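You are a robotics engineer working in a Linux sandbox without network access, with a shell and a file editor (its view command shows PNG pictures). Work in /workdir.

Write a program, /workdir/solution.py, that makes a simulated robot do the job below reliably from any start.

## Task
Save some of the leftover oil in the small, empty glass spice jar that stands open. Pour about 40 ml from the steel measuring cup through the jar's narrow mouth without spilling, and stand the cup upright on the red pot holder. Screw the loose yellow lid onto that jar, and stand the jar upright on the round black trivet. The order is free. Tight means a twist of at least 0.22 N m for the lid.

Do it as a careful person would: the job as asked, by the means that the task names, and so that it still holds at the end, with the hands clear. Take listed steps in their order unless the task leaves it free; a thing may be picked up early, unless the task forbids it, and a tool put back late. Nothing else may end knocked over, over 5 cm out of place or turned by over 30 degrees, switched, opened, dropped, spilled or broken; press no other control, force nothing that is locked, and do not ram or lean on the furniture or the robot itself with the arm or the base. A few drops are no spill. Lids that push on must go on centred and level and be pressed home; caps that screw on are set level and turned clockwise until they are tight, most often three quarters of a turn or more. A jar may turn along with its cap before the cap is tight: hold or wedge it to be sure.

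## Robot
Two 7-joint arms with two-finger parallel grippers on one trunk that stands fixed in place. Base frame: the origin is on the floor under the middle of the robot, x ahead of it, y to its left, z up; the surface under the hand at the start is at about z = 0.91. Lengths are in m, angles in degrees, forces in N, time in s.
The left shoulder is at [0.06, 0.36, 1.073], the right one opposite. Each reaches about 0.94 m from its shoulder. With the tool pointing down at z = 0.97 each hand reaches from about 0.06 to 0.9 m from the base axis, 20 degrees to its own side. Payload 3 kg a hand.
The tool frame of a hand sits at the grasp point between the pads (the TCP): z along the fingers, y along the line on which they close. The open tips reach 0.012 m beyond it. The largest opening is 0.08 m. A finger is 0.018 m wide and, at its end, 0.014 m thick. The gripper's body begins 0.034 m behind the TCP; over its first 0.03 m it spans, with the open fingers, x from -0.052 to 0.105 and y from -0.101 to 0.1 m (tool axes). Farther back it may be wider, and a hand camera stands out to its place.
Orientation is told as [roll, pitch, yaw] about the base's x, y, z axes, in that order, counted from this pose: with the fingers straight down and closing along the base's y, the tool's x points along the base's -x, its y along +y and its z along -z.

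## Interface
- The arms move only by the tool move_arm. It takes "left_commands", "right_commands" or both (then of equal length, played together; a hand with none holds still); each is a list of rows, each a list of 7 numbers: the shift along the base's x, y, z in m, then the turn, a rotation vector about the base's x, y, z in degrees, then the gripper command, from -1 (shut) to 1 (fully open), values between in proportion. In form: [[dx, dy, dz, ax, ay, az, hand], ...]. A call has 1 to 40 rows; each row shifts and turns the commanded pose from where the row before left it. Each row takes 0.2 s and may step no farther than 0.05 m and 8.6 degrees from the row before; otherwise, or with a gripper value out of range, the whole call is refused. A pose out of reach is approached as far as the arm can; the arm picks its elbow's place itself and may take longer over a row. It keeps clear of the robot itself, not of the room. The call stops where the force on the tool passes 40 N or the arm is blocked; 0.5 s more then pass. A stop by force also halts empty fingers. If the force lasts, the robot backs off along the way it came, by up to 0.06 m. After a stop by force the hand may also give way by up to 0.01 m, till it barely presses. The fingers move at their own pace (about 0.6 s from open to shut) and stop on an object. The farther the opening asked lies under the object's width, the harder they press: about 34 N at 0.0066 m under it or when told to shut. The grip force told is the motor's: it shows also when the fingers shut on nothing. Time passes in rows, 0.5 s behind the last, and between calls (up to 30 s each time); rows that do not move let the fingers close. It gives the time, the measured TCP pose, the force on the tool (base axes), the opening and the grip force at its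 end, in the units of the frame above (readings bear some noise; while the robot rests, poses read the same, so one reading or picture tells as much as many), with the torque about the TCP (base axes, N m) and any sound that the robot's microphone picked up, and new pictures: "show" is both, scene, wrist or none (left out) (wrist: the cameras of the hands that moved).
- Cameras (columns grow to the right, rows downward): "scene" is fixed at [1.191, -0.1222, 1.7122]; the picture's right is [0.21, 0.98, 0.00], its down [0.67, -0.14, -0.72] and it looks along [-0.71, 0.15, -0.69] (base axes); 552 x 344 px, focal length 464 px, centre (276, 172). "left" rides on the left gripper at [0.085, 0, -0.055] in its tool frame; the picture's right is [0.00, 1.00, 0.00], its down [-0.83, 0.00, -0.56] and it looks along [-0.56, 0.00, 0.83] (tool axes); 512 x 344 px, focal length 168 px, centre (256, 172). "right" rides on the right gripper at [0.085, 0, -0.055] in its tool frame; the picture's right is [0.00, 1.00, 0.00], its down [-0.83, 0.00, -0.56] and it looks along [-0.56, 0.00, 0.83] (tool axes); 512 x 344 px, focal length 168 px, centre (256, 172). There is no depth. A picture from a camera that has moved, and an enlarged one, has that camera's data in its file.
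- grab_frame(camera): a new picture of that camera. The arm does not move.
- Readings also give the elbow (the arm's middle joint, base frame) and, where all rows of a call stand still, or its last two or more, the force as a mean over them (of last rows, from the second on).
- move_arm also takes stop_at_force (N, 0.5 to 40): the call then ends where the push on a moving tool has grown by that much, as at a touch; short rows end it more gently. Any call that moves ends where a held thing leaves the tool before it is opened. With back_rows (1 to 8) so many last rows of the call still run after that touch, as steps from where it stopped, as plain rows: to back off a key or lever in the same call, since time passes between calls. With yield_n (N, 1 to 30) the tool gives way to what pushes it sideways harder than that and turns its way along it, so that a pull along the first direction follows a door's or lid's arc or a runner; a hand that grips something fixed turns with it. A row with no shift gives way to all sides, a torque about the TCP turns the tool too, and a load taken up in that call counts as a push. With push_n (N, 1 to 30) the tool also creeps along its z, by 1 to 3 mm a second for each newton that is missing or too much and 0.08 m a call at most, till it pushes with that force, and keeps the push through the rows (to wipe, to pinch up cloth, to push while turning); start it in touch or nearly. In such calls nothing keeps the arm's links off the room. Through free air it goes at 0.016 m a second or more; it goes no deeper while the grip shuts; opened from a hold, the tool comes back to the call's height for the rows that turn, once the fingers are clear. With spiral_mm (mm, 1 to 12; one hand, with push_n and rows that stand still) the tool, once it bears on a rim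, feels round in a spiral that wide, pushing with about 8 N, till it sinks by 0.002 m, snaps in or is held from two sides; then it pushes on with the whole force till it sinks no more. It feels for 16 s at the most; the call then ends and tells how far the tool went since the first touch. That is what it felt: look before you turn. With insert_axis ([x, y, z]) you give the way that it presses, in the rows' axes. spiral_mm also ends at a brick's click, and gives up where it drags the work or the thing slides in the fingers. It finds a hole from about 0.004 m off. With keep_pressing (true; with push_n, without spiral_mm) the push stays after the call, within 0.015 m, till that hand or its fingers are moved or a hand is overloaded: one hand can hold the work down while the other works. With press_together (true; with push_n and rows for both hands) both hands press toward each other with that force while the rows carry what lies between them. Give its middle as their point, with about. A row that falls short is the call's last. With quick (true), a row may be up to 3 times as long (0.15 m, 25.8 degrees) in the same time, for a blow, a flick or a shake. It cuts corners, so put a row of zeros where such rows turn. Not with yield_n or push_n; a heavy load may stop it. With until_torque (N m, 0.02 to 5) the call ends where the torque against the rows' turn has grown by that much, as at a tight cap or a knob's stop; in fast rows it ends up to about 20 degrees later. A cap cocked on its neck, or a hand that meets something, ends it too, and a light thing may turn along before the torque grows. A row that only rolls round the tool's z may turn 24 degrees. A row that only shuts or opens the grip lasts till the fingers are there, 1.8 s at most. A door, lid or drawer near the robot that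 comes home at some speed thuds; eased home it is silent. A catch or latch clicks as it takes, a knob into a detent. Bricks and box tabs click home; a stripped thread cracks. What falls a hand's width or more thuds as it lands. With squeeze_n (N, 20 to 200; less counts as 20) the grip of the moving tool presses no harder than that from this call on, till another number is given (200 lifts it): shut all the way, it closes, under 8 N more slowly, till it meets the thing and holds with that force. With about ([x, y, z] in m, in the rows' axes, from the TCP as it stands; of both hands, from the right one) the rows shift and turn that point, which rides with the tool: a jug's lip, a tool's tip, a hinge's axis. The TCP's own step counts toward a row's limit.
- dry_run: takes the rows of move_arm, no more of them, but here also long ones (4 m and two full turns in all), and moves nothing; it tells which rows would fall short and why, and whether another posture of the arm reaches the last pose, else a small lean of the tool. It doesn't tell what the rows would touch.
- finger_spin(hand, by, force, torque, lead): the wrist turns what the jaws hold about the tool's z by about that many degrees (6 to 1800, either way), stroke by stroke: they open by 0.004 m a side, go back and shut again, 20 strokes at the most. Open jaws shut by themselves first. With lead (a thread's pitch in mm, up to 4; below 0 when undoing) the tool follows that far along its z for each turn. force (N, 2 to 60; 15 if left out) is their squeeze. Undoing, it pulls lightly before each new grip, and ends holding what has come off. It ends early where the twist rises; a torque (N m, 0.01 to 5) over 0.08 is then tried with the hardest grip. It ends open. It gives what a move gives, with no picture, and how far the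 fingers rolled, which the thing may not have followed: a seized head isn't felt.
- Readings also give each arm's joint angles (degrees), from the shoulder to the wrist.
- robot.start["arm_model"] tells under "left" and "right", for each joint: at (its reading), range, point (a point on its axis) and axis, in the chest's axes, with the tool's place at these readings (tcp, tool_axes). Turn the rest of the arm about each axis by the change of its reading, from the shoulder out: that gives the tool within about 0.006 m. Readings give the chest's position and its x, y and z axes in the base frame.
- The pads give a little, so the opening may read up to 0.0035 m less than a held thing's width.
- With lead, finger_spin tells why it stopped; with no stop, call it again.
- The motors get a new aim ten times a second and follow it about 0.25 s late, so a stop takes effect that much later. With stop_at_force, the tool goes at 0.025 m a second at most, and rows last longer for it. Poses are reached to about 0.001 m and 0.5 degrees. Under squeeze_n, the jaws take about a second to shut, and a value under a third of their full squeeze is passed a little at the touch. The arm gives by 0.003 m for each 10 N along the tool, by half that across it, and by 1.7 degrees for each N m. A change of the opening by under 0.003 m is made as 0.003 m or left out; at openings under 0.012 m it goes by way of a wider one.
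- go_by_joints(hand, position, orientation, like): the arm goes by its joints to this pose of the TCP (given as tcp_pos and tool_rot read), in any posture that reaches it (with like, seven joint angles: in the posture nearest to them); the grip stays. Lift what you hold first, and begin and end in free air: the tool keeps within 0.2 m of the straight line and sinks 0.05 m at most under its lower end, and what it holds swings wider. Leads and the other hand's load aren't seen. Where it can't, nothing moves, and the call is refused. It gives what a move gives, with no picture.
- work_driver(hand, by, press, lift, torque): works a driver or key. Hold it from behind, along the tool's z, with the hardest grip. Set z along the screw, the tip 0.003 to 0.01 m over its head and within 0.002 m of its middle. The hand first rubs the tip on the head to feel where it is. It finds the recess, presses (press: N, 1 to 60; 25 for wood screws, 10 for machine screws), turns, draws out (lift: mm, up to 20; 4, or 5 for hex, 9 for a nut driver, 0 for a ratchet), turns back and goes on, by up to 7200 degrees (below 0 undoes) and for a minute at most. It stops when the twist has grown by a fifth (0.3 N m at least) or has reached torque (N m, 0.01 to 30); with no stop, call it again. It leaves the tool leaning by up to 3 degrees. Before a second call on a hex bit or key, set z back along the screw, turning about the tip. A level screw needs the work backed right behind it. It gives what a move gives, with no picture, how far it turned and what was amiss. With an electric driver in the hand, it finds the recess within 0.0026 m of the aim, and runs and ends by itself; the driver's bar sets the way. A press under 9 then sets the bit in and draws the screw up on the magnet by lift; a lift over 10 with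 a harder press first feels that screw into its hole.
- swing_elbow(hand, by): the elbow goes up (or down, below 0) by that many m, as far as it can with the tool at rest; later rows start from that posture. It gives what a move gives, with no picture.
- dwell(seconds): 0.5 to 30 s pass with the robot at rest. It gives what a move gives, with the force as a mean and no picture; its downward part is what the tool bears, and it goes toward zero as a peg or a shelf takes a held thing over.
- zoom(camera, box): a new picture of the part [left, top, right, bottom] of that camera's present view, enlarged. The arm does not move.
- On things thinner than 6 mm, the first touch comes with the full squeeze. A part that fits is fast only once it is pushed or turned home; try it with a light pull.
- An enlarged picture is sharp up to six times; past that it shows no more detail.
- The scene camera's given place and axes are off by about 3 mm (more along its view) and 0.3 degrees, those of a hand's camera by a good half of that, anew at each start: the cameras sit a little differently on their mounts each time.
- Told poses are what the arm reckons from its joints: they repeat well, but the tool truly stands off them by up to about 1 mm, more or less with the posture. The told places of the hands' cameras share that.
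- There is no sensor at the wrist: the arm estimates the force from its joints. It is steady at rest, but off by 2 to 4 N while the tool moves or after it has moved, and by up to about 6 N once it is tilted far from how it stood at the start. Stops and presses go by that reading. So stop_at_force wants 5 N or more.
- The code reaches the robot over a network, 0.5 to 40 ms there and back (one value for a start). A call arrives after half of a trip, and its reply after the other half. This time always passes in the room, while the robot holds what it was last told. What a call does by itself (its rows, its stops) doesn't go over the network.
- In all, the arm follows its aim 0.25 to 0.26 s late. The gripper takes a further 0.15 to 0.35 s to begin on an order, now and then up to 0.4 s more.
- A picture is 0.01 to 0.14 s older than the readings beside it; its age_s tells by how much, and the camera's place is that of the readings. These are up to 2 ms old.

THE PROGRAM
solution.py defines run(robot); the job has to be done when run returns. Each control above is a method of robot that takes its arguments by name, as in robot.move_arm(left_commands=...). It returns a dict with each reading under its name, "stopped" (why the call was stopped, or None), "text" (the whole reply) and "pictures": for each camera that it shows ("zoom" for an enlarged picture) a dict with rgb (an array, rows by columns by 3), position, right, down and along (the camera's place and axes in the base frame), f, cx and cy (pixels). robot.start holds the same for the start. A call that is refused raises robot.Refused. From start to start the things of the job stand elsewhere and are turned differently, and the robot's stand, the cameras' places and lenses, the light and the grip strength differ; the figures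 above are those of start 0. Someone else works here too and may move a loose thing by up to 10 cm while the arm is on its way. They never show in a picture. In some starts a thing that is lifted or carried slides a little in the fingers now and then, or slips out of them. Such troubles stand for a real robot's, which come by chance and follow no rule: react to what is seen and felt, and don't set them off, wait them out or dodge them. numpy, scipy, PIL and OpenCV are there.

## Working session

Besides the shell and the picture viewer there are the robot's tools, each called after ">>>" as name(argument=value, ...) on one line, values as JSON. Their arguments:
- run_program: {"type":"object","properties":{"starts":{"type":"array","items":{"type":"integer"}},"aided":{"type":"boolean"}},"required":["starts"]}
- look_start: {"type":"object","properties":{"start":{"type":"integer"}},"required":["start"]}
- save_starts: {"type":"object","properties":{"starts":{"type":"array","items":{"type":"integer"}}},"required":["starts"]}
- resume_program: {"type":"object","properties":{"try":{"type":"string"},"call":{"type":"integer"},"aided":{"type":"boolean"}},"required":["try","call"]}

Start 0 reads:
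time: 0.0
left_tcp_pos: [0.483, 0.2573, 1.2646]
left_tool_rot: [0.0, 0.0, 0.0]
left_contact_force: [0.0, 0.0, 0.0]
left_torque: [0.0, 0.0, 0.0]
left_width: 0.0801
left_gripper_force: 0.1
left_joint angles: [5.8, -21.5, 6.3, 112.5, 2.3, 88.9, 11.6]
left_elbow: [0.02, 0.3551, 1.3969]
right_tcp_pos: [0.4872, -0.2005, 1.297]
right_tool_rot: [0.0, 0.0, 0.0]
right_contact_force: [0.0, 0.0, 0.0]
right_torque: [0.0, 0.0, 0.0]
right_width: 0.0801
right_gripper_force: 0.0
right_joint angles: [8.0, -16.8, 10.2, 103.1, 2.9, 93.4, 17.9]
right_elbow: [0.0448, -0.347, 1.399]
chest position: [-0.0001, 0.0, 1.0729]
chest axes: [[1.0, 0.0, 0.0], [0.0, 1.0, 0.0], [0.0, 0.0, 1.0]]
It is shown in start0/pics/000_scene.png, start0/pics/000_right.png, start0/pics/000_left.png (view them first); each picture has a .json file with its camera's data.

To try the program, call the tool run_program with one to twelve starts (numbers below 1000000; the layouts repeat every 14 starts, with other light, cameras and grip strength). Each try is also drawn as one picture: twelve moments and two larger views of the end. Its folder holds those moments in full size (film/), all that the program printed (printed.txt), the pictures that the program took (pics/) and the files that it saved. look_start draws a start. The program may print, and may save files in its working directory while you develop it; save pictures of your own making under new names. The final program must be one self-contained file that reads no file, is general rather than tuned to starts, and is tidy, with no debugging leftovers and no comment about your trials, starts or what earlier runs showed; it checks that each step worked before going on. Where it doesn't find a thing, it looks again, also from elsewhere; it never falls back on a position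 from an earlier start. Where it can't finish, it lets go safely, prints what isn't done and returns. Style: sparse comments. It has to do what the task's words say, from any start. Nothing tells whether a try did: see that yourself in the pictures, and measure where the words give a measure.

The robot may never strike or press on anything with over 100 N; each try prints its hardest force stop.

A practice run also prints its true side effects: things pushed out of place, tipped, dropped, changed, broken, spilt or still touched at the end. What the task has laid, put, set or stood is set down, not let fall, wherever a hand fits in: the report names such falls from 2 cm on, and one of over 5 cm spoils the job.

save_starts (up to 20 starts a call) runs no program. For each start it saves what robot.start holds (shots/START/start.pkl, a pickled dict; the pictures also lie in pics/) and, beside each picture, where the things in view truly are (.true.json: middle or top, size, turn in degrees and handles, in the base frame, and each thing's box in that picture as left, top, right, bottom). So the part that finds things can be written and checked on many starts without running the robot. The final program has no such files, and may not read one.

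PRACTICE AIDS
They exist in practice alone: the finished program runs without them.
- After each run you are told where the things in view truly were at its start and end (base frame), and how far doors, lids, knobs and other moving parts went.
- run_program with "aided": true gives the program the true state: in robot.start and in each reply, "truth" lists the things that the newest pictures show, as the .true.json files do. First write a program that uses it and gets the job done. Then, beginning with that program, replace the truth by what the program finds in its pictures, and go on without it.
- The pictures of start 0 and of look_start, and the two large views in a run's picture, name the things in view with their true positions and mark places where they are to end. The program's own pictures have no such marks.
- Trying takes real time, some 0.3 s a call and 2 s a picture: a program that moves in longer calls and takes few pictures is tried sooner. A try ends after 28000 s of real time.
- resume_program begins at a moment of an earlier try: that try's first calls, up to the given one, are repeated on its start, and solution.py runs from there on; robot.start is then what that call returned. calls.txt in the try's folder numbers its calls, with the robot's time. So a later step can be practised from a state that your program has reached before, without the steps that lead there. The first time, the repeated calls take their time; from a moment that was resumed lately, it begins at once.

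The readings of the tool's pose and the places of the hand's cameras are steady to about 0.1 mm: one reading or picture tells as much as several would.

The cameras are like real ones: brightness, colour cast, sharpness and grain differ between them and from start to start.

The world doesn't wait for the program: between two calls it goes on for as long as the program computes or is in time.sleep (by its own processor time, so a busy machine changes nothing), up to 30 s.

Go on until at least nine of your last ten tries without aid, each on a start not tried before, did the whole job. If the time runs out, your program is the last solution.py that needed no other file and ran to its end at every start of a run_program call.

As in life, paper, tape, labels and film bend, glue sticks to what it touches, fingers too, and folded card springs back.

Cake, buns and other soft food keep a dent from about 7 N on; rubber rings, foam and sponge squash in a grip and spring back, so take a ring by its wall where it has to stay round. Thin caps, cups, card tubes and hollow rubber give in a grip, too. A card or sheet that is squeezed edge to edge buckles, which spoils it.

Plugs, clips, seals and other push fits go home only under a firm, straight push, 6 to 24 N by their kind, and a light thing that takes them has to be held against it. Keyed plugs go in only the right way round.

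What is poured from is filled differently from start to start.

```bash
cd /workdir; ls -laR . | head -50; cat start0/pics/*.json; nproc; free -g; python3 -c "import cv2, numpy, scipy; print(cv2.__version__, numpy.__version__, scipy.__version__)"
```

```text
.:
total 16
drwxr-xr-x  4 agent agent 4096 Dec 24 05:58 .
drwxr-xr-x 22 root  root  4096 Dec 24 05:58 ..
drwxr-xr-x  2 agent agent 4096 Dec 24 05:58 pics
drwxr-xr-x  3 agent agent 4096 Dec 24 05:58 start0

./pics:
total 8
drwxr-xr-x 2 agent agent 4096 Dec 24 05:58 .
drwxr-xr-x 4 agent agent 4096 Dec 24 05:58 ..

./start0:
total 12
drwxr-xr-x 3 agent agent 4096 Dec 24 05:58 .
drwxr-xr-x 4 agent agent 4096 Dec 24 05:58 ..
drwxr-xr-x 2 agent agent 4096 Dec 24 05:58 pics

./start0/pics:
total 824
drwxr-xr-x 2 agent agent   4096 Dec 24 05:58 .
drwxr-xr-x 3 agent agent   4096 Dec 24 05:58 ..
-rw-r--r-- 1 agent agent    195 Jan  1  1970 000_left.json
-rw-r--r-- 1 agent agent 270692 Jan  1  1970 000_left.png
-rw-r--r-- 1 agent agent    198 Jan  1  1970 000_right.json
-rw-r--r-- 1 agent agent 254564 Jan  1  1970 000_right.png
-rw-r--r-- 1 agent agent    197 Jan  1  1970 000_scene.json
-rw-r--r-- 1 agent agent 287169 Jan  1  1970 000_scene.png
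{"position": [0.3972, 0.2577, 1.319], "right": [-0.0007, 1.0, -0.0002], "down": [0.8274, 0.0007, 0.5617], "along": [0.5617, 0.0002, -0.8274], "f": 168.0, "cx": 256.0, "cy": 172.0, "age_s": 0.096}{"position": [0.4018, -0.2011, 1.3526], "right": [-0.0002, 1.0, -0.0004], "down": [0.8271, 0.0004, 0.5621], "along": [0.5621, -0.0003, -0.8271], "f": 168.0, "cx": 256.0, "cy": 172.0, "age_s": 0.122}{"position": [1.191, -0.1222, 1.7122], "right": [0.2056, 0.9786, 0.0], "down": [0.6749, -0.1418, -0.7241], "along": [-0.7086, 0.1489, -0.6897], "f": 464.5, "cx": 276.0, "cy": 172.0, "age_s": 0.102}2
               total        used        free      shared  buff/cache   available
Mem:               3           0           3           0           0           3
Swap:              0           0           0
4.12.0 2.3.5 1.16.1
```

View /workdir/start0/pics/000_scene.png

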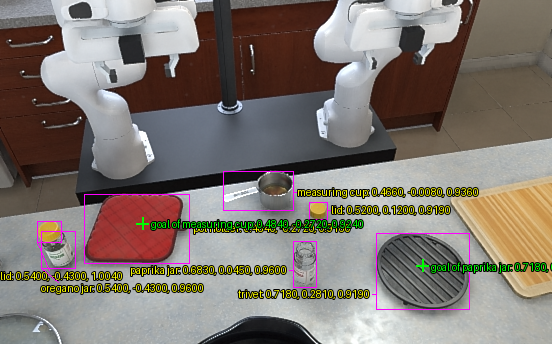

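View /workdir/start0/pics/000_right.png

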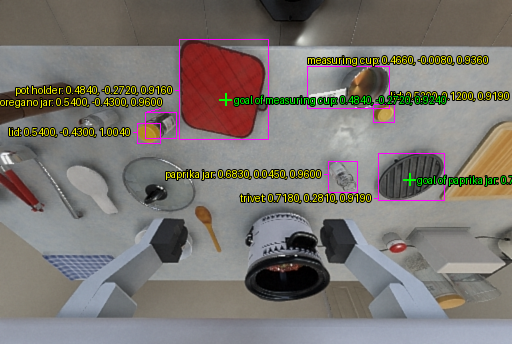

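View /workdir/start0/pics/000_left.png

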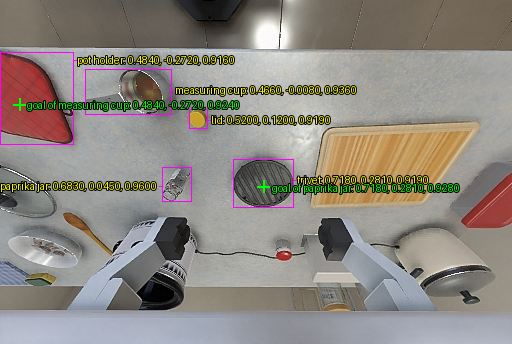

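>>> save_starts(starts=[0,1,2,3,4,5,6,7,8,9,10,11,12,13,14,15,16,17,18,19])

```text
shots/0: start.pkl, pics/000_scene.true.json, pics/000_right.true.json, pics/000_left.true.json
shots/1: start.pkl, pics/000_scene.true.json, pics/000_right.true.json, pics/000_left.true.json
shots/2: start.pkl, pics/000_scene.true.json, pics/000_right.true.json, pics/000_left.true.json
shots/3: start.pkl, pics/000_scene.true.json, pics/000_right.true.json, pics/000_left.true.json
shots/4: start.pkl, pics/000_scene.true.json, pics/000_right.true.json, pics/000_left.true.json
shots/5: start.pkl, pics/000_scene.true.json, pics/000_right.true.json, pics/000_left.true.json
shots/6: start.pkl, pics/000_scene.true.json, pics/000_right.true.json, pics/000_left.true.json
shots/7: start.pkl, pics/000_scene.true.json, pics/000_right.true.json, pics/000_left.true.json
shots/8: start.pkl, pics/000_scene.true.json, pics/000_right.true.json, pics/000_left.true.json
shots/9: start.pkl, pics/000_scene.true.json, pics/000_right.true.json, pics/000_left.true.json
shots/10: start.pkl, pics/000_scene.true.json, pics/000_right.true.json, pics/000_left.true.json
shots/11: start.pkl, pics/000_scene.true.json, pics/000_right.true.json, pics/000_left.true.json
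shots/12: start.pkl, pics/000_scene.true.json, pics/000_right.true.json, pics/000_left.true.json
shots/13: start.pkl, pics/000_scene.true.json, pics/000_right.true.json, pics/000_left.true.json
shots/14: start.pkl, pics/000_scene.true.json, pics/000_right.true.json, pics/000_left.true.json
shots/15: start.pkl, pics/000_scene.true.json, pics/000_right.true.json, pics/000_left.true.json
shots/16: start.pkl, pics/000_scene.true.json, pics/000_right.true.json, pics/000_left.true.json
shots/17: start.pkl, pics/000_scene.true.json, pics/000_right.true.json, pics/000_left.true.json
shots/18: start.pkl, pics/000_scene.true.json, pics/000_right.true.json, pics/000_left.true.json
shots/19: start.pkl, pics/000_scene.true.json, pics/000_right.true.json, pics/000_left.true.json
```

```bash
cd /workdir; ls -R shots/0; cat shots/0/pics/000_scene.true.json; echo; python3 -c "
import pickle
s=pickle.load(open('shots/0/start.pkl','rb'))
for k,v in s.items():
    if k=='pictures':
        for c,p in v.items(): print(c,{a:(b if a!='rgb' else b.shape) for a,b in p.items()})
    else: print(k,':',v)
"
```

```text
shots/0:
pics
start.pkl

shots/0/pics:
000_left.json
000_left.png
000_left.true.json
000_right.json
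000_right.png
000_right.true.json
000_scene.json
000_scene.png
000_scene.true.json
{"time_s": 0.0, "things": [{"name": "measuring cup", "centre": [0.466, -0.008, 0.936], "size": [0.165, 0.078, 0.052], "yaw": -79.0, "tilt": 0, "foot_top_z": [0.91, 0.962], "handles": [[0.475, -0.055, 0.96]], "box": [223, 171, 293, 210]}, {"name": "paprika jar", "centre": [0.683, 0.045, 0.96], "size": [0.043, 0.043, 0.1], "yaw": 35.0, "tilt": 0, "foot_top_z": [0.91, 1.01], "box": [293, 241, 316, 287]}, {"name": "pot holder", "centre": [0.484, -0.272, 0.916], "size": [0.182, 0.201, 0.012], "yaw": -13.0, "tilt": 0, "foot_top_z": [0.91, 0.922], "box": [84, 194, 189, 263]}, {"name": "trivet", "top": [0.718, 0.281, 0.928], "size": [0.122, 0.122], "yaw": 23.0}, {"name": "lid", "centre": [0.52, 0.12, 0.919], "size": [0.039, 0.039, 0.018], "yaw": 90.0, "tilt": 0, "foot_top_z": [0.91, 0.928], "box": [309, 202, 327, 219]}, {"name": "lid", "centre": [0.54, -0.43, 1.004], "size": [0.039, 0.039, 0.018], "yaw": 90.0, "tilt": 0, "foot_top_z": [0.995, 1.013], "box": [37, 221, 61, 242]}, {"name": "trivet", "centre": [0.718, 0.281, 0.919], "size": [0.18, 0.18, 0.018], "yaw": 23.0, "tilt": 0, "foot_top_z": [0.91, 0.928], "box": [376, 233, 469, 309]}, {"name": "oregano jar", "centre": [0.54, -0.43, 0.96], "size": [0.043, 0.043, 0.1], "yaw": 90.0, "tilt": 0, "foot_top_z": [0.91, 1.01], "box": [41, 231, 75, 268]}]}
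stopped : None
text : time: 0.0
left_tcp_pos: [0.483, 0.2573, 1.2646]
left_tool_rot: [0.0, 0.0, 0.0]
left_contact_force: [0.0, 0.0, 0.0]
left_torque: [0.0, 0.0, 0.0]
left_width: 0.0801
left_gripper_force: 0.1
left_joint angles: [5.8, -21.5, 6.3, 112.5, 2.3, 88.9, 11.6]
left_elbow: [0.02, 0.3551, 1.3969]
right_tcp_pos: [0.4872, -0.2005, 1.297]
right_tool_rot: [0.0, 0.0, 0.0]
right_contact_force: [0.0, 0.0, 0.0]
right_torque: [0.0, 0.0, 0.0]
right_width: 0.0801
right_gripper_force: 0.0
right_joint angles: [8.0, -16.8, 10.2, 103.1, 2.9, 93.4, 17.9]
right_elbow: [0.0448, -0.347, 1.399]
chest position: [-0.0001, 0.0, 1.0729]
chest axes: [[1.0, 0.0, 0.0], [0.0, 1.0, 0.0], [0.0, 0.0, 1.0]]
time : 0.0
left_tcp_pos : [0.483, 0.2573, 1.2646]
left_tool_rot : [0.0, 0.0, 0.0]
left_contact_force : [0.0, 0.0, 0.0]
left_torque : [0.0, 0.0, 0.0]
left_width : 0.0801
left_gripper_force : 0.1
left_joint angles : [5.8, -21.5, 6.3, 112.5, 2.3, 88.9, 11.6]
left_elbow : [0.02, 0.3551, 1.3969]
right_tcp_pos : [0.4872, -0.2005, 1.297]
right_tool_rot : [0.0, 0.0, 0.0]
right_contact_force : [0.0, 0.0, 0.0]
right_torque : [0.0, 0.0, 0.0]
right_width : 0.0801
right_gripper_force : 0.0
right_joint angles : [8.0, -16.8, 10.2, 103.1, 2.9, 93.4, 17.9]
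right_elbow : [0.0448, -0.347, 1.399]
chest position : [-0.0001, 0.0, 1.0729]
chest axes : [[1.0, 0.0, 0.0], [0.0, 1.0, 0.0], [0.0, 0.0, 1.0]]
scene {'position': array([ 1.191 , -0.1222,  1.7122]), 'right': array([0.2056, 0.9786, 0.    ]), 'down': array([ 0.6749, -0.1418, -0.7241]), 'along': array([-0.7086,  0.1489, -0.6897]), 'f': 464.5, 'cx': 276.0, 'cy': 172.0, 'age_s': 0.102, 'rgb': (344, 552, 3)}
right {'position': array([ 0.4018, -0.2011,  1.3526]), 'right': array([-2.e-04,  1.e+00, -4.e-04]), 'down': array([8.271e-01, 4.000e-04, 5.621e-01]), 'along': array([ 5.621e-01, -3.000e-04, -8.271e-01]), 'f': 168.0, 'cx': 256.0, 'cy': 172.0, 'age_s': 0.122, 'rgb': (344, 512, 3)}
left {'position': array([0.3972, 0.2577, 1.319 ]), 'right': array([-7.e-04,  1.e+00, -2.e-04]), 'down': array([8.274e-01, 7.000e-04, 5.617e-01]), 'along': array([ 5.617e-01,  2.000e-04, -8.274e-01]), 'f': 168.0, 'cx': 256.0, 'cy': 172.0, 'age_s': 0.096, 'rgb': (344, 512, 3)}
arm_model : {'left': {'at': [5.75, -21.49, 6.26, 112.52, 2.28, 88.89, 11.56], 'range': [[-164.0, 164.0], [-99.0, 99.0], [-164.0, 164.0], [6.0, 174.0], [-164.0, 164.0], [-33.0, 179.0], [-209.0, 119.0]], 'point': [[0.06, 0.36, 0.0], [0.06, 0.36, 0.0], [-0.0552, 0.3716, 0.294], [0.0199, 0.355, 0.3241], [0.397, 0.2746, 0.3988], [0.397, 0.2746, 0.3988], [0.4831, 0.2571, 0.2917]], 'axis': [[0.0, 0.0, -1.0], [0.1002, 0.995, 0.0], [0.3644, -0.0367, -0.9305], [0.2006, 0.9789, 0.04], [-0.9796, 0.2, 0.02], [0.2, 0.9798, 0.0001], [0.0007, -0.0003, 1.0]], 'slides': [False, False, False, False, False, False, False], 'tcp': [0.4831, 0.2571, 0.1917], 'tool_axes': [[-1.0, -0.0003, 0.0007], [-0.0003, 1.0, 0.0003], [-0.0007, 0.0003, -1.0]]}, 'right': {'at': [7.95, -16.79, 10.15, 103.14, 2.92, 93.42, 17.87], 'range': [[-164.0, 164.0], [-99.0, 99.0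], [-164.0, 164.0], [6.0, 174.0], [-164.0, 164.0], [-33.0, 179.0], [-209.0, 119.0]], 'point': [[0.06, -0.36, 0.0], [0.06, -0.36, 0.0], [-0.0304, -0.3726, 0.3025], [0.0446, -0.3475, 0.326], [0.4035, -0.2274, 0.431], [0.4035, -0.2274, 0.431], [0.4872, -0.2005, 0.324]], 'axis': [[0.0, 0.0, 1.0], [-0.1383, 0.9904, 0.0], [-0.2861, -0.04, 0.9574], [-0.3033, 0.9515, -0.0509], [0.9502, 0.3061, 0.0594], [-0.3066, 0.9518, 0.0], [-0.0002, -0.0001, -1.0]], 'slides': [False, False, False, False, False, False, False], 'tcp': [0.4872, -0.2005, 0.224], 'tool_axes': [[-1.0, 0.0003, 0.0002], [0.0003, 1.0, -0.0001], [-0.0002, -0.0001, -1.0]]}}
```

```bash
cd /workdir; mkdir -p dev; cat > dev/sheet.py <<'E'
import pickle,sys,numpy as np,cv2,json
from PIL import Image
ims=[]
for i in range(20):
    s=pickle.load(open(f'shots/{i}/start.pkl','rb'))
    im=s['pictures']['scene']['rgb'].copy()
    cv2.putText(im,str(i),(5,25),0,0.9,(255,255,0),2)
    ims.append(im)
    t=json.load(open(f'shots/{i}/pics/000_scene.true.json'))['things']
    p=s['pictures']['scene']
    print(i,np.round(p['position'],2),np.round(p['along'],2),p['f'],s['left_tcp_pos'],s['right_tcp_pos'],s['chest position'],s['pictures']['left']['f'],s['pictures']['right']['f'])
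    for th in t:
        if 'centre' in th: print('    ',th['name'],th['centre'],th['size'],th['yaw'],th.get('handles',''))
for k in range(0,20,6):
    g=ims[k:k+6]
    while len(g)<6: g.append(np.zeros_like(ims[0]))
    Image.fromarray(np.vstack([np.hstack(g[j:j+2]) for j in (0,2,4)])).save(f'dev/sheet{k//6}.png')
E
python3 dev/sheet.py
```

```text
0 [ 1.19 -0.12  1.71] [-0.71  0.15 -0.69] 464.5 [0.483, 0.2573, 1.2646] [0.4872, -0.2005, 1.297] [-0.0001, 0.0, 1.0729] 168.0 168.0
     measuring cup [0.466, -0.008, 0.936] [0.165, 0.078, 0.052] -79.0 [[0.475, -0.055, 0.96]]
     paprika jar [0.683, 0.045, 0.96] [0.043, 0.043, 0.1] 35.0 
     pot holder [0.484, -0.272, 0.916] [0.182, 0.201, 0.012] -13.0 
     lid [0.52, 0.12, 0.919] [0.039, 0.039, 0.018] 90.0 
     lid [0.54, -0.43, 1.004] [0.039, 0.039, 0.018] 90.0 
     trivet [0.718, 0.281, 0.919] [0.18, 0.18, 0.018] 23.0 
     oregano jar [0.54, -0.43, 0.96] [0.043, 0.043, 0.1] 90.0 
1 [0.04 0.67 1.4 ] [ 0.63 -0.7  -0.33] 471.8 [0.3975, 0.3338, 1.3503] [0.5253, -0.1126, 1.3143] [-0.0001, 0.0001, 1.0729] 168.0 168.0
     measuring cup [0.679, -0.052, 0.936] [0.165, 0.078, 0.052] 1.0 [[0.728, -0.051, 0.96]]
     paprika jar [0.525, 0.224, 0.96] [0.043, 0.043, 0.1] -126.0 
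     pot holder [0.58, -0.29, 0.916] [0.182, 0.201, 0.012] 90.0 
     lid [0.54, -0.43, 1.004] [0.039, 0.039, 0.018] 90.0 
2 [ 1.19 -0.25  1.69] [-0.73  0.23 -0.65] 372.3 [0.5371, 0.185, 1.2826] [0.5835, -0.318, 1.3046] [0.0, -0.0, 1.073] 168.0 168.0
     measuring cup [0.684, -0.072, 0.936] [0.165, 0.078, 0.052] -105.0 [[0.671, -0.119, 0.96]]
     paprika jar [0.439, -0.032, 0.96] [0.043, 0.043, 0.1] 164.0 
     pot holder [0.58, -0.34, 0.916] [0.182, 0.201, 0.012] 90.0 
     lid [0.54, -0.48, 1.004] [0.039, 0.039, 0.018] 90.0 
     lid [0.52, 0.07, 0.919] [0.039, 0.039, 0.018] 90.0 
     oregano jar [0.54, -0.48, 0.96] [0.043, 0.043, 0.1] 90.0 
     trivet [0.703, 0.206, 0.919] [0.18, 0.18, 0.018] -98.0 
3 [1.37 0.11 1.94] [-0.74 -0.05 -0.67] 472.6 [0.5537, 0.3571, 1.2969] [0.5773, -0.1343, 1.2854] [0.0, -0.0, 1.073] 168.0 168.0
     measuring cup [0.406, 0.008, 0.936] [0.165, 0.078, 0.052] 162.0 [[0.359, 0.023, 0.96]]
     paprika jar [0.386, 0.151, 0.96] [0.043, 0.043, 0.1] 133.0 
     pot holder [0.484, -0.213, 0.916] [0.182, 0.201, 0.012] -17.0 
     trivet [0.629, 0.232, 0.919] [0.18, 0.18, 0.018] -59.0 
     lid [0.49, -0.43, 1.004] [0.039, 0.039, 0.018] 90.0 
     stoneware crock [0.95, -0.1, 1.043] [0.295, 0.272, 0.134] -19.0 [[1.082, -0.146, 1.103], [0.818, -0.054, 1.103]]
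4 [ 0.76 -0.6   1.72] [-0.32  0.59 -0.74] 345.7 [0.5015, 0.301, 1.2693] [0.4598, -0.1548, 1.2838] [0.0002, -0.0, 1.073] 168.0 168.0
     measuring cup [0.442, 0.011, 0.936] [0.165, 0.078, 0.052] 46.0 [[0.476, 0.047, 0.96]]
     paprika jar [0.57, 0.062, 0.96] [0.043, 0.043, 0.1] 164.0 
     pot holder [0.53, -0.24, 0.916] [0.182, 0.201, 0.012] 90.0 
     trivet [0.563, 0.347, 0.919] [0.18, 0.18, 0.018] -110.0 
     lid [0.49, -0.38, 1.004] [0.039, 0.039, 0.018] 90.0 
     lid [0.47, 0.17, 0.919] [0.039, 0.039, 0.018] 90.0 
     oregano jar [0.49, -0.38, 0.96] [0.043, 0.043, 0.1] 90.0 
5 [0.27 0.58 1.7 ] [ 0.34 -0.59 -0.73] 472.6 [0.5433, 0.2989, 1.3418] [0.4503, -0.1811, 1.3366] [0.0001, 0.0, 1.073] 168.0 168.0
     measuring cup [0.603, -0.022, 0.936] [0.165, 0.078, 0.052] -140.0 [[0.565, -0.053, 0.96]]
     paprika jar [0.794, 0.037, 0.96] [0.043, 0.043, 0.1] -113.0 
     pot holder [0.63, -0.29, 0.916] [0.182, 0.201, 0.012] 90.0 
     lid [0.59, -0.43, 1.004] [0.039, 0.039, 0.018] 90.0 
6 [1.07 0.53 1.58] [-0.61 -0.55 -0.57] 472.6 [0.4712, 0.2301, 1.2988] [0.5806, -0.1822, 1.2947] [-0.0001, -0.0001, 1.073] 168.0 168.0
     measuring cup [0.455, -0.063, 0.936] [0.165, 0.078, 0.052] -36.0 [[0.494, -0.092, 0.96]]
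     paprika jar [0.717, 0.169, 0.96] [0.043, 0.043, 0.1] 18.0 
     pot holder [0.58, -0.29, 0.916] [0.182, 0.201, 0.012] 90.0 
     trivet [0.49, 0.274, 0.919] [0.18, 0.18, 0.018] -156.0 
     lid [0.54, -0.43, 1.004] [0.039, 0.039, 0.018] 90.0 
     lid [0.52, 0.12, 0.919] [0.039, 0.039, 0.018] 90.0 
     oregano jar [0.54, -0.43, 0.96] [0.043, 0.043, 0.1] 90.0 
7 [ 0.88 -0.58  1.76] [-0.25  0.56 -0.79] 353.2 [0.5253, 0.1791, 1.2524] [0.4579, -0.1601, 1.3239] [0.0, 0.0001, 1.0731] 168.0 168.0
     measuring cup [0.551, -0.08, 0.936] [0.165, 0.078, 0.052] -68.0 [[0.569, -0.125, 0.96]]
     paprika jar [0.699, -0.009, 0.96] [0.043, 0.043, 0.1] -30.0 
     pot holder [0.63, -0.29, 0.916] [0.182, 0.201, 0.012] 90.0 
     lid [0.57, 0.12, 0.919] [0.039, 0.039, 0.018] 90.0 
     trivet [0.798, 0.217, 0.919] [0.18, 0.18, 0.018] 83.0 
     lid [0.59, -0.43, 1.004] [0.039, 0.039, 0.018] 90.0 
8 [-0.15  0.93  1.76] [ 0.53 -0.67 -0.52] 472.6 [0.4577, 0.234, 1.3193] [0.5563, -0.2226, 1.3094] [0.0, 0.0002, 1.0729] 168.0 168.0
     measuring cup [0.487, -0.132, 0.936] [0.165, 0.078, 0.052] 3.0 [[0.536, -0.129, 0.96]]
     paprika jar [0.564, 0.04, 0.96] [0.043, 0.043, 0.1] -96.0 
     pot holder [0.58, -0.29, 0.916] [0.182, 0.201, 0.012] 90.0 
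     lid [0.54, -0.43, 1.004] [0.039, 0.039, 0.018] 90.0 
     oregano jar [0.54, -0.43, 0.96] [0.043, 0.043, 0.1] 90.0 
     lid [0.52, 0.12, 0.919] [0.039, 0.039, 0.018] 90.0 
     trivet [0.623, 0.274, 0.919] [0.18, 0.18, 0.018] 152.0 
9 [1.07 0.45 1.67] [-0.58 -0.45 -0.68] 362.0 [0.5556, 0.3135, 1.301] [0.6248, -0.2017, 1.2522] [0.0001, 0.0002, 1.0732] 168.0 168.0
     measuring cup [0.441, -0.02, 0.936] [0.165, 0.078, 0.052] -75.0 [[0.454, -0.067, 0.96]]
     paprika jar [0.553, 0.009, 0.96] [0.043, 0.043, 0.1] 10.0 
     pot holder [0.58, -0.24, 0.916] [0.182, 0.201, 0.012] 90.0 
     lid [0.54, -0.38, 1.004] [0.039, 0.039, 0.018] 90.0 
     oregano jar [0.54, -0.38, 0.96] [0.043, 0.043, 0.1] 90.0 
     lid [0.52, 0.17, 0.919] [0.039, 0.039, 0.018] 90.0 
     trivet [0.715, 0.293, 0.919] [0.18, 0.18, 0.018] 10.0 Traceback (most recent call last):
  File "/workdir/dev/sheet.py", line 13, in <module>
    if 'centre' in th: print('    ',th['name'],th['centre'],th['size'],th['yaw'],th.get('handles',''))
                                                            ~~^^^^^^^^
KeyError: 'size'
```

```bash
cd /workdir; sed -i "s/th\['size'\],th\['yaw'\]/th.get('size'),th.get('yaw')/" dev/sheet.py; python3 dev/sheet.py | tail -n +68
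```

```text
     pot holder [0.58, -0.24, 0.916] [0.182, 0.201, 0.012] 90.0 
     lid [0.54, -0.38, 1.004] [0.039, 0.039, 0.018] 90.0 
     oregano jar [0.54, -0.38, 0.96] [0.043, 0.043, 0.1] 90.0 
     lid [0.52, 0.17, 0.919] [0.039, 0.039, 0.018] 90.0 
     trivet [0.715, 0.293, 0.919] [0.18, 0.18, 0.018] 10.0 
     heat dial [0.957, -0.176, 0.978] None None [[0.955, -0.179, 0.978]]
     glass lid [0.765, -0.47, 0.949] [0.23, 0.23, 0.078] 115.0 [[0.765, -0.47, 0.98]]
     stoneware crock [1.0, -0.05, 1.043] [0.295, 0.272, 0.134] -19.0 [[1.132, -0.095, 1.103], [0.868, -0.004, 1.103]]
10 [ 0.87 -1.    1.86] [-0.21  0.73 -0.65] 472.6 [0.5099, 0.2546, 1.2458] [0.5721, -0.242, 1.2877] [0.0001, -0.0002, 1.0731] 168.0 168.0
     measuring cup [0.583, -0.082, 0.936] [0.165, 0.078, 0.052] -122.0 [[0.557, -0.123, 0.96]]
     paprika jar [0.758, -0.015, 0.96] [0.043, 0.043, 0.1] -18.0 
     pot holder [0.63, -0.29, 0.916] [0.182, 0.201, 0.012] 90.0 
     lid [0.59, -0.43, 1.004] [0.039, 0.039, 0.018] 90.0 
     lid [0.57, 0.12, 0.919] [0.039, 0.039, 0.018] 90.0 
     oregano jar [0.59, -0.43, 0.96] [0.043, 0.043, 0.1] 90.0 
     trivet [0.77, 0.26, 0.919] [0.18, 0.18, 0.018] 64.0 
11 [ 0.2  -0.71  1.58] [ 0.43  0.72 -0.54] 393.9 [0.5728, 0.2909, 1.294] [0.4646, -0.1398, 1.3372] [-0.0001, 0.0001, 1.0731] 168.0 168.0
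     measuring cup [0.659, -0.057, 0.936] [0.165, 0.078, 0.052] 105.0 [[0.646, -0.01, 0.96]]
     paprika jar [0.768, 0.04, 0.96] [0.043, 0.043, 0.1] -100.0 
     pot holder [0.63, -0.29, 0.916] [0.182, 0.201, 0.012] 90.0 
     lid [0.57, 0.12, 0.919] [0.039, 0.039, 0.018] 90.0 
     trivet [0.747, 0.253, 0.919] [0.18, 0.18, 0.018] 71.0 
12 [ 1.17 -0.3   1.77] [-0.6   0.27 -0.75] 406.7 [0.4894, 0.2114, 1.2897] [0.5628, -0.2134, 1.2903] [-0.0, 0.0, 1.073] 168.0 168.0
     measuring cup [0.74, -0.129, 0.936] [0.165, 0.078, 0.052] -126.0 [[0.712, -0.169, 0.96]]
     paprika jar [0.787, 0.09, 0.96] [0.043, 0.043, 0.1] 98.0 
     pot holder [0.63, -0.34, 0.916] [0.182, 0.201, 0.012] 90.0 
     lid [0.59, -0.48, 1.004] [0.039, 0.039, 0.018] 90.0 
     lid [0.57, 0.07, 0.919] [0.039, 0.039, 0.018] 90.0 
     trivet [0.669, 0.244, 0.919] [0.18, 0.18, 0.018] -8.0 
     oregano jar [0.59, -0.48, 0.96] [0.043, 0.043, 0.1] 90.0 
13 [0.82 0.95 1.86] [-0.22 -0.73 -0.65] 472.6 [0.5647, 0.238, 1.3152] [0.5364, -0.2219, 1.2915] [0.0, -0.0, 1.0728] 168.0 168.0
     measuring cup [0.485, -0.022, 0.936] [0.165, 0.078, 0.052] -90.0 [[0.485, -0.071, 0.96]]
     paprika jar [0.629, 0.002, 0.96] [0.043, 0.043, 0.1] 162.0 
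     pot holder [0.63, -0.29, 0.916] [0.182, 0.201, 0.012] 90.0 
     lid [0.59, -0.43, 1.004] [0.039, 0.039, 0.018] 90.0 
     oregano jar [0.59, -0.43, 0.96] [0.043, 0.043, 0.1] 90.0 
     lid [0.57, 0.12, 0.919] [0.039, 0.039, 0.018] 90.0 
     trivet [0.786, 0.239, 0.919] [0.18, 0.18, 0.018] -107.0 
14 [ 0.8  -0.52  1.82] [-0.24  0.52 -0.82] 339.9 [0.4431, 0.1976, 1.2996] [0.5625, -0.164, 1.2765] [0.0, 0.0001, 1.0731] 168.0 168.0
     measuring cup [0.466, -0.008, 0.936] [0.165, 0.078, 0.052] -79.0 [[0.475, -0.055, 0.96]]
     paprika jar [0.683, 0.045, 0.96] [0.043, 0.043, 0.1] 35.0 
     pot holder [0.484, -0.272, 0.916] [0.182, 0.201, 0.012] -13.0 
     lid [0.54, -0.43, 1.004] [0.039, 0.039, 0.018] 90.0 
     lid [0.52, 0.12, 0.919] [0.039, 0.039, 0.018] 90.0 
     oregano jar [0.54, -0.43, 0.96] [0.043, 0.043, 0.1] 90.0 
15 [0.25 1.4  2.  ] [ 0.18 -0.79 -0.59] 472.6 [0.5227, 0.3933, 1.2447] [0.4761, -0.0941, 1.3382] [0.0, -0.0001, 1.073] 168.0 168.0
     measuring cup [0.679, -0.052, 0.936] [0.165, 0.078, 0.052] 1.0 [[0.728, -0.051, 0.96]]
     paprika jar [0.525, 0.224, 0.96] [0.043, 0.043, 0.1] -126.0 
     pot holder [0.58, -0.29, 0.916] [0.182, 0.201, 0.012] 90.0 
     trivet [0.754, 0.271, 0.919] [0.18, 0.18, 0.018] 148.0 
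     lid [0.52, 0.12, 0.919] [0.039, 0.039, 0.018] 90.0 
     bamboo chopping board [0.671, 0.622, 0.915] [0.38, 0.28, 0.011] 93.0 
16 [ 1.14 -0.12  1.77] [-0.7   0.08 -0.71] 384.1 [0.5779, 0.2276, 1.2745] [0.4426, -0.1985, 1.2916] [0.0, 0.0, 1.0732] 168.0 168.0
     measuring cup [0.684, -0.072, 0.936] [0.165, 0.078, 0.052] -105.0 [[0.671, -0.119, 0.96]]
     paprika jar [0.439, -0.032, 0.96] [0.043, 0.043, 0.1] 164.0 
     pot holder [0.58, -0.34, 0.916] [0.182, 0.201, 0.012] 90.0 
     trivet [0.703, 0.206, 0.919] [0.18, 0.18, 0.018] -98.0 
     lid [0.52, 0.07, 0.919] [0.039, 0.039, 0.018] 90.0 
     lid [0.54, -0.48, 1.004] [0.039, 0.039, 0.018] 90.0 
     oregano jar [0.54, -0.48, 0.96] [0.043, 0.043, 0.1] 90.0 
17 [ 0.97 -0.09  1.85] [-0.59  0.16 -0.79] 372.9 [0.4669, 0.3653, 1.2456] [0.4763, -0.092, 1.2414] [0.0001, -0.0, 1.073] 168.0 168.0
     measuring cup [0.406, 0.008, 0.936] [0.165, 0.078, 0.052] 162.0 [[0.359, 0.023, 0.96]]
     paprika jar [0.386, 0.151, 0.96] [0.043, 0.043, 0.1] 133.0 
     pot holder [0.484, -0.213, 0.916] [0.182, 0.201, 0.012] -17.0 
     lid [0.47, 0.12, 0.919] [0.039, 0.039, 0.018] 90.0 
     trivet [0.629, 0.232, 0.919] [0.18, 0.18, 0.018] -59.0 
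     lid [0.49, -0.43, 1.004] [0.039, 0.039, 0.018] 90.0 
     oregano jar [0.49, -0.43, 0.96] [0.043, 0.043, 0.1] 90.0 
     bamboo chopping board [0.621, 0.623, 0.915] [0.38, 0.28, 0.011] 93.0 
18 [0.27 0.84 1.63] [ 0.19 -0.78 -0.6 ] 366.7 [0.5757, 0.3857, 1.3349] [0.4733, -0.1056, 1.3502] [0.0, -0.0001, 1.073] 168.0 168.0
     measuring cup [0.442, 0.011, 0.936] [0.165, 0.078, 0.052] 46.0 [[0.476, 0.047, 0.96]]
     paprika jar [0.57, 0.062, 0.96] [0.043, 0.043, 0.1] 164.0 
     pot holder [0.53, -0.24, 0.916] [0.182, 0.201, 0.012] 90.0 
     trivet [0.563, 0.347, 0.919] [0.18, 0.18, 0.018] -110.0 
     lid [0.49, -0.38, 1.004] [0.039, 0.039, 0.018] 90.0 
19 [0.04 0.53 1.57] [ 0.62 -0.53 -0.57] 472.6 [0.4589, 0.2306, 1.3035] [0.5809, -0.2243, 1.2548] [0.0002, -0.0, 1.0729] 168.0 168.0
     measuring cup [0.603, -0.022, 0.936] [0.165, 0.078, 0.052] -140.0 [[0.565, -0.053, 0.96]]
     paprika jar [0.794, 0.037, 0.96] [0.043, 0.043, 0.1] -112.0 
     pot holder [0.63, -0.29, 0.916] [0.182, 0.201, 0.012] 90.0 
     lid [0.59, -0.43, 1.004] [0.039, 0.039, 0.018] 90.0 
     oregano jar [0.59, -0.43, 0.96] [0.043, 0.043, 0.1] 90.0 
     lid [0.57, 0.12, 0.919] [0.039, 0.039, 0.018] 90.0 
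```

View /workdir/dev/sheet0.png

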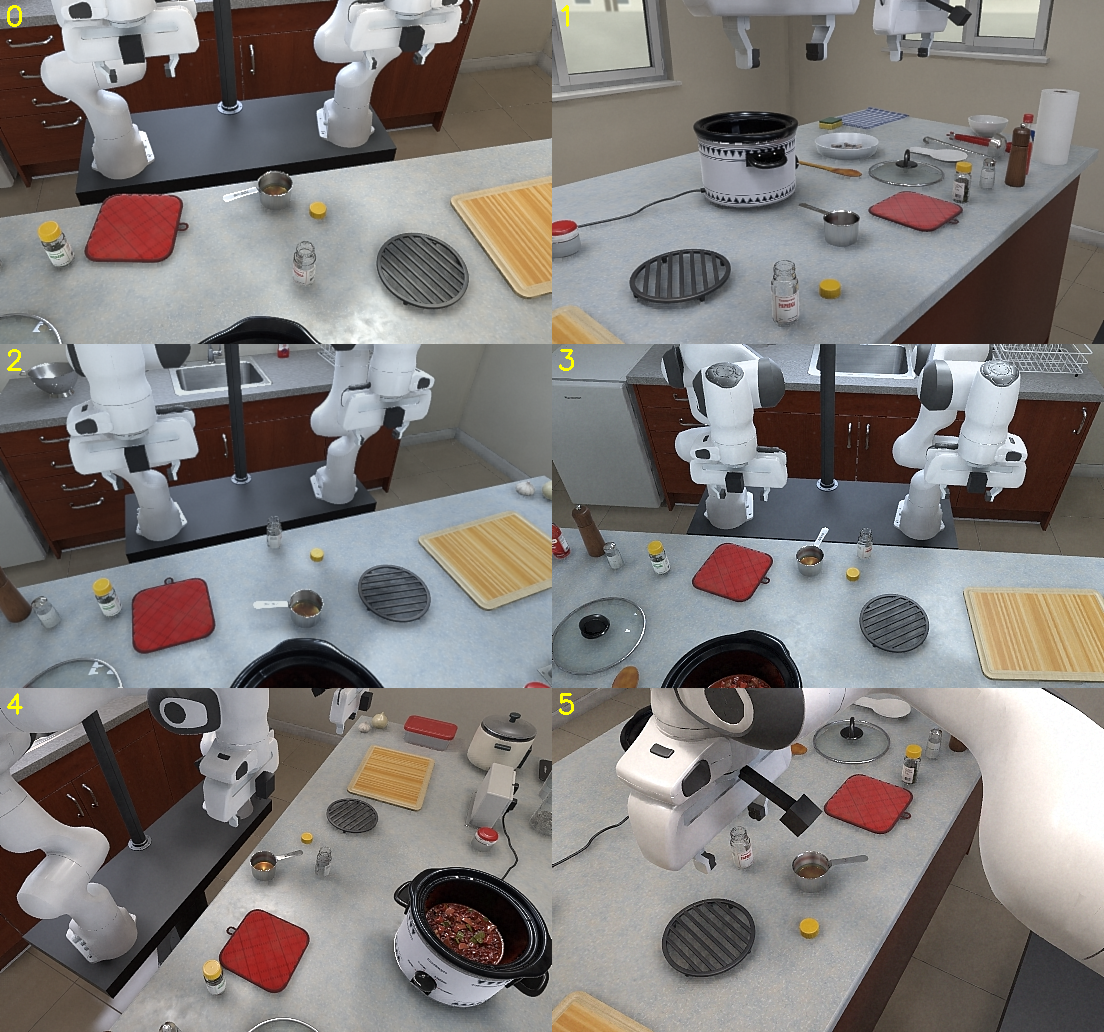

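View /workdir/dev/sheet1.png

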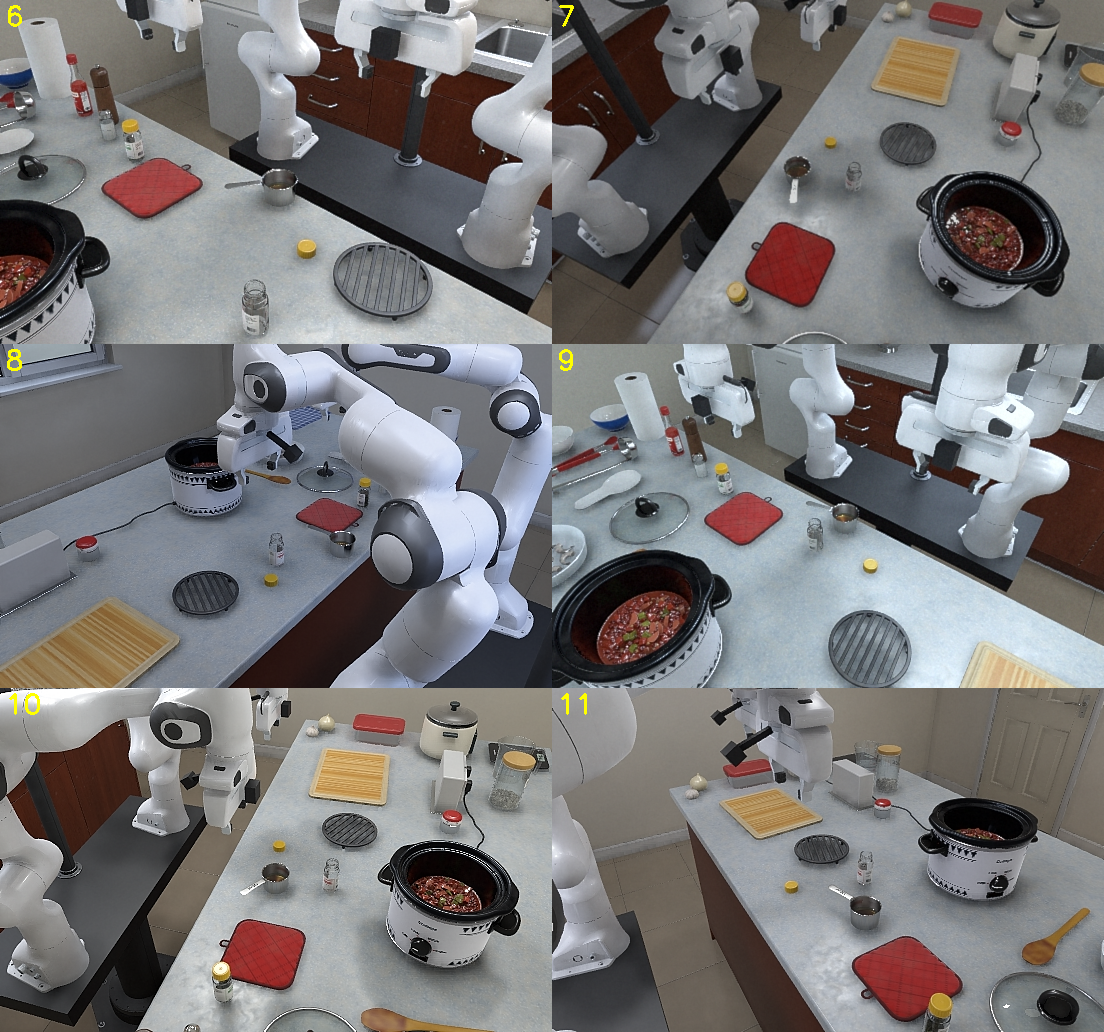

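View /workdir/dev/sheet2.png

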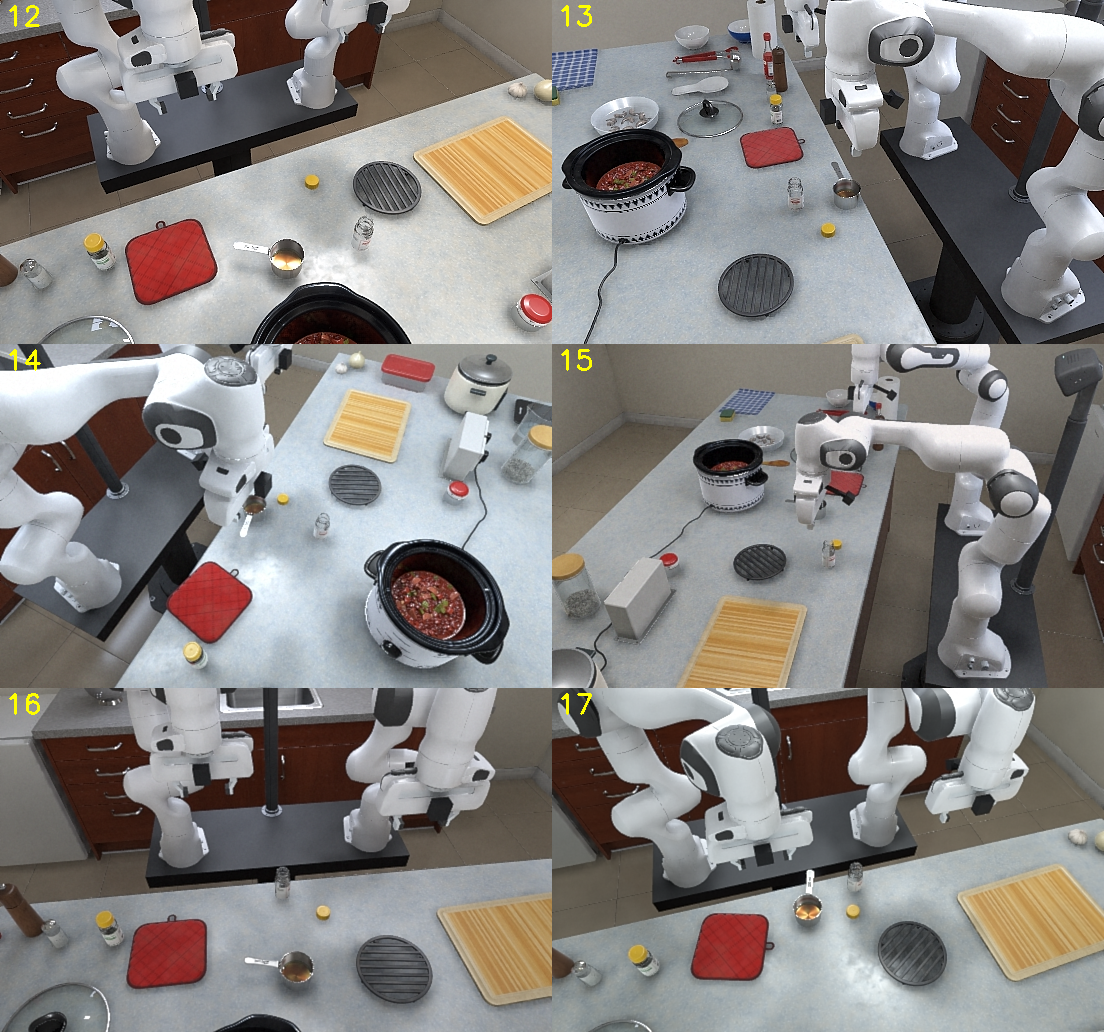

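```bash
cd /workdir; cat > dev/base0.py <<'E'
import numpy as np, cv2, pickle
from scipy.spatial.transform import Rotation as Rot
from PIL import Image
R0=np.diag([-1.,1.,-1.])
def rot(axis,deg):
    a=np.array(axis,float); return Rot.from_rotvec(a/np.linalg.norm(a)*np.radians(deg)).as_matrix()
def rpy(r,p,y): return Rot.from_euler('xyz',[r,p,y],degrees=True).as_matrix()@R0
class B:
    def __init__(s,robot):
        s.r=robot; s.last=robot.start; s.grip={'left':1.,'right':1.}
    def pose(s,h): return np.array(s.last[h+'_tcp_pos']), rpy(*s.last[h+'_tool_rot'])
    def call(s,name,**k):
        s.last=getattr(s.r,name)(**k); return s.last
    def move(s,h,p=None,R=None,grip=None,step=0.04,turn=8,**k):
        p0,Ra=s.pose(h)
        p=p0 if p is None else np.array(p,float); R=Ra if R is None else R
        if grip is not None: s.grip[h]=grip
        rv=np.degrees(Rot.from_matrix(R@Ra.T).as_rotvec())
        n=int(max(1,np.ceil(np.linalg.norm(p-p0)/step),np.ceil(np.linalg.norm(rv)/turn)))
        rows=[[*map(float,(p-p0)/n),*map(float,rv/n),s.grip[h]]]*n
        for i in range(0,n,40):
            r=s.call('move_arm',**{h+'_commands':rows[i:i+40]},**k)
            if r['stopped']: print('STOP',r['stopped']); break
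        return r
def project(c,P):
    d=np.asarray(P,float)-c['position']; z=d@c['along']
    return np.stack([c['cx']+c['f']*(d@c['right'])/z,c['cy']+c['f']*(d@c['down'])/z],-1)
def zoom_at(b,cam,c,P,rad,name):
    u,v=project(c,P); w=rad*c['f']/np.linalg.norm(np.array(P)-c['position'])
    r=b.r.zoom(camera=cam,box=[float(u-w*1.3),float(v-w),float(u+w*1.3),float(v+w)])
    z=r['pictures']['zoom']; pickle.dump(z,open(name+'.pkl','wb')); Image.fromarray(z['rgb']).save(name+'.png'); print(name,z['rgb'].shape,z['f'],z['cx'],z['cy'],u,v,w)
    return z
E
cat dev/base0.py > solution.py; cat >> solution.py <<'E'
def run(robot):
    b=B(robot)
    print([k for k in dir(robot) if not k.startswith('_')])
    print(robot.start['truth'])
    cup=np.array([0.458,0.035,0.95]); jar=np.array([0.683,0.045,0.96]); lid=np.array([0.52,0.12,0.92])
    sc=robot.start['pictures']['scene']
    zoom_at(b,'scene',sc,cup,0.07,'cup_scene')
    zoom_at(b,'scene',sc,jar,0.07,'jar_scene')
    r=b.move('left',[0.45,0.10,1.08],rpy(0,0,0),show='wrist'); print(r['text'])
    c=r['pictures']['left']
    zoom_at(b,'left',c,cup,0.07,'cup_a')
    zoom_at(b,'left',c,jar,0.07,'jar_a')
    zoom_at(b,'left',c,lid,0.03,'lid_a')
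    zoom_at(b,'scene',sc,[0.45,0.1,1.15],0.14,'hand_scene')
    r=b.move('left',[0.45,0.35,1.2],rpy(0,0,0))
    r=b.move('right',[0.45,-0.25,1.1],rpy(0,0,90)); print(r['text'])
    r=b.move('right',[0.46,-0.2,1.02],rot([1,0,0],45)@rpy(0,0,90),show='wrist'); print(r['text'])
    c=r['pictures']['right']
    zoom_at(b,'right',c,cup,0.06,'cup_b')
    zoom_at(b,'right',c,jar,0.06,'jar_b')
    zoom_at(b,'scene',sc,[0.46,-0.25,1.08],0.16,'hand_scene2')
    print(robot.dry_run(right_commands=[[0.8,0,0,0,0,0,1]])['text'])
E
```

```text
(no output)
```

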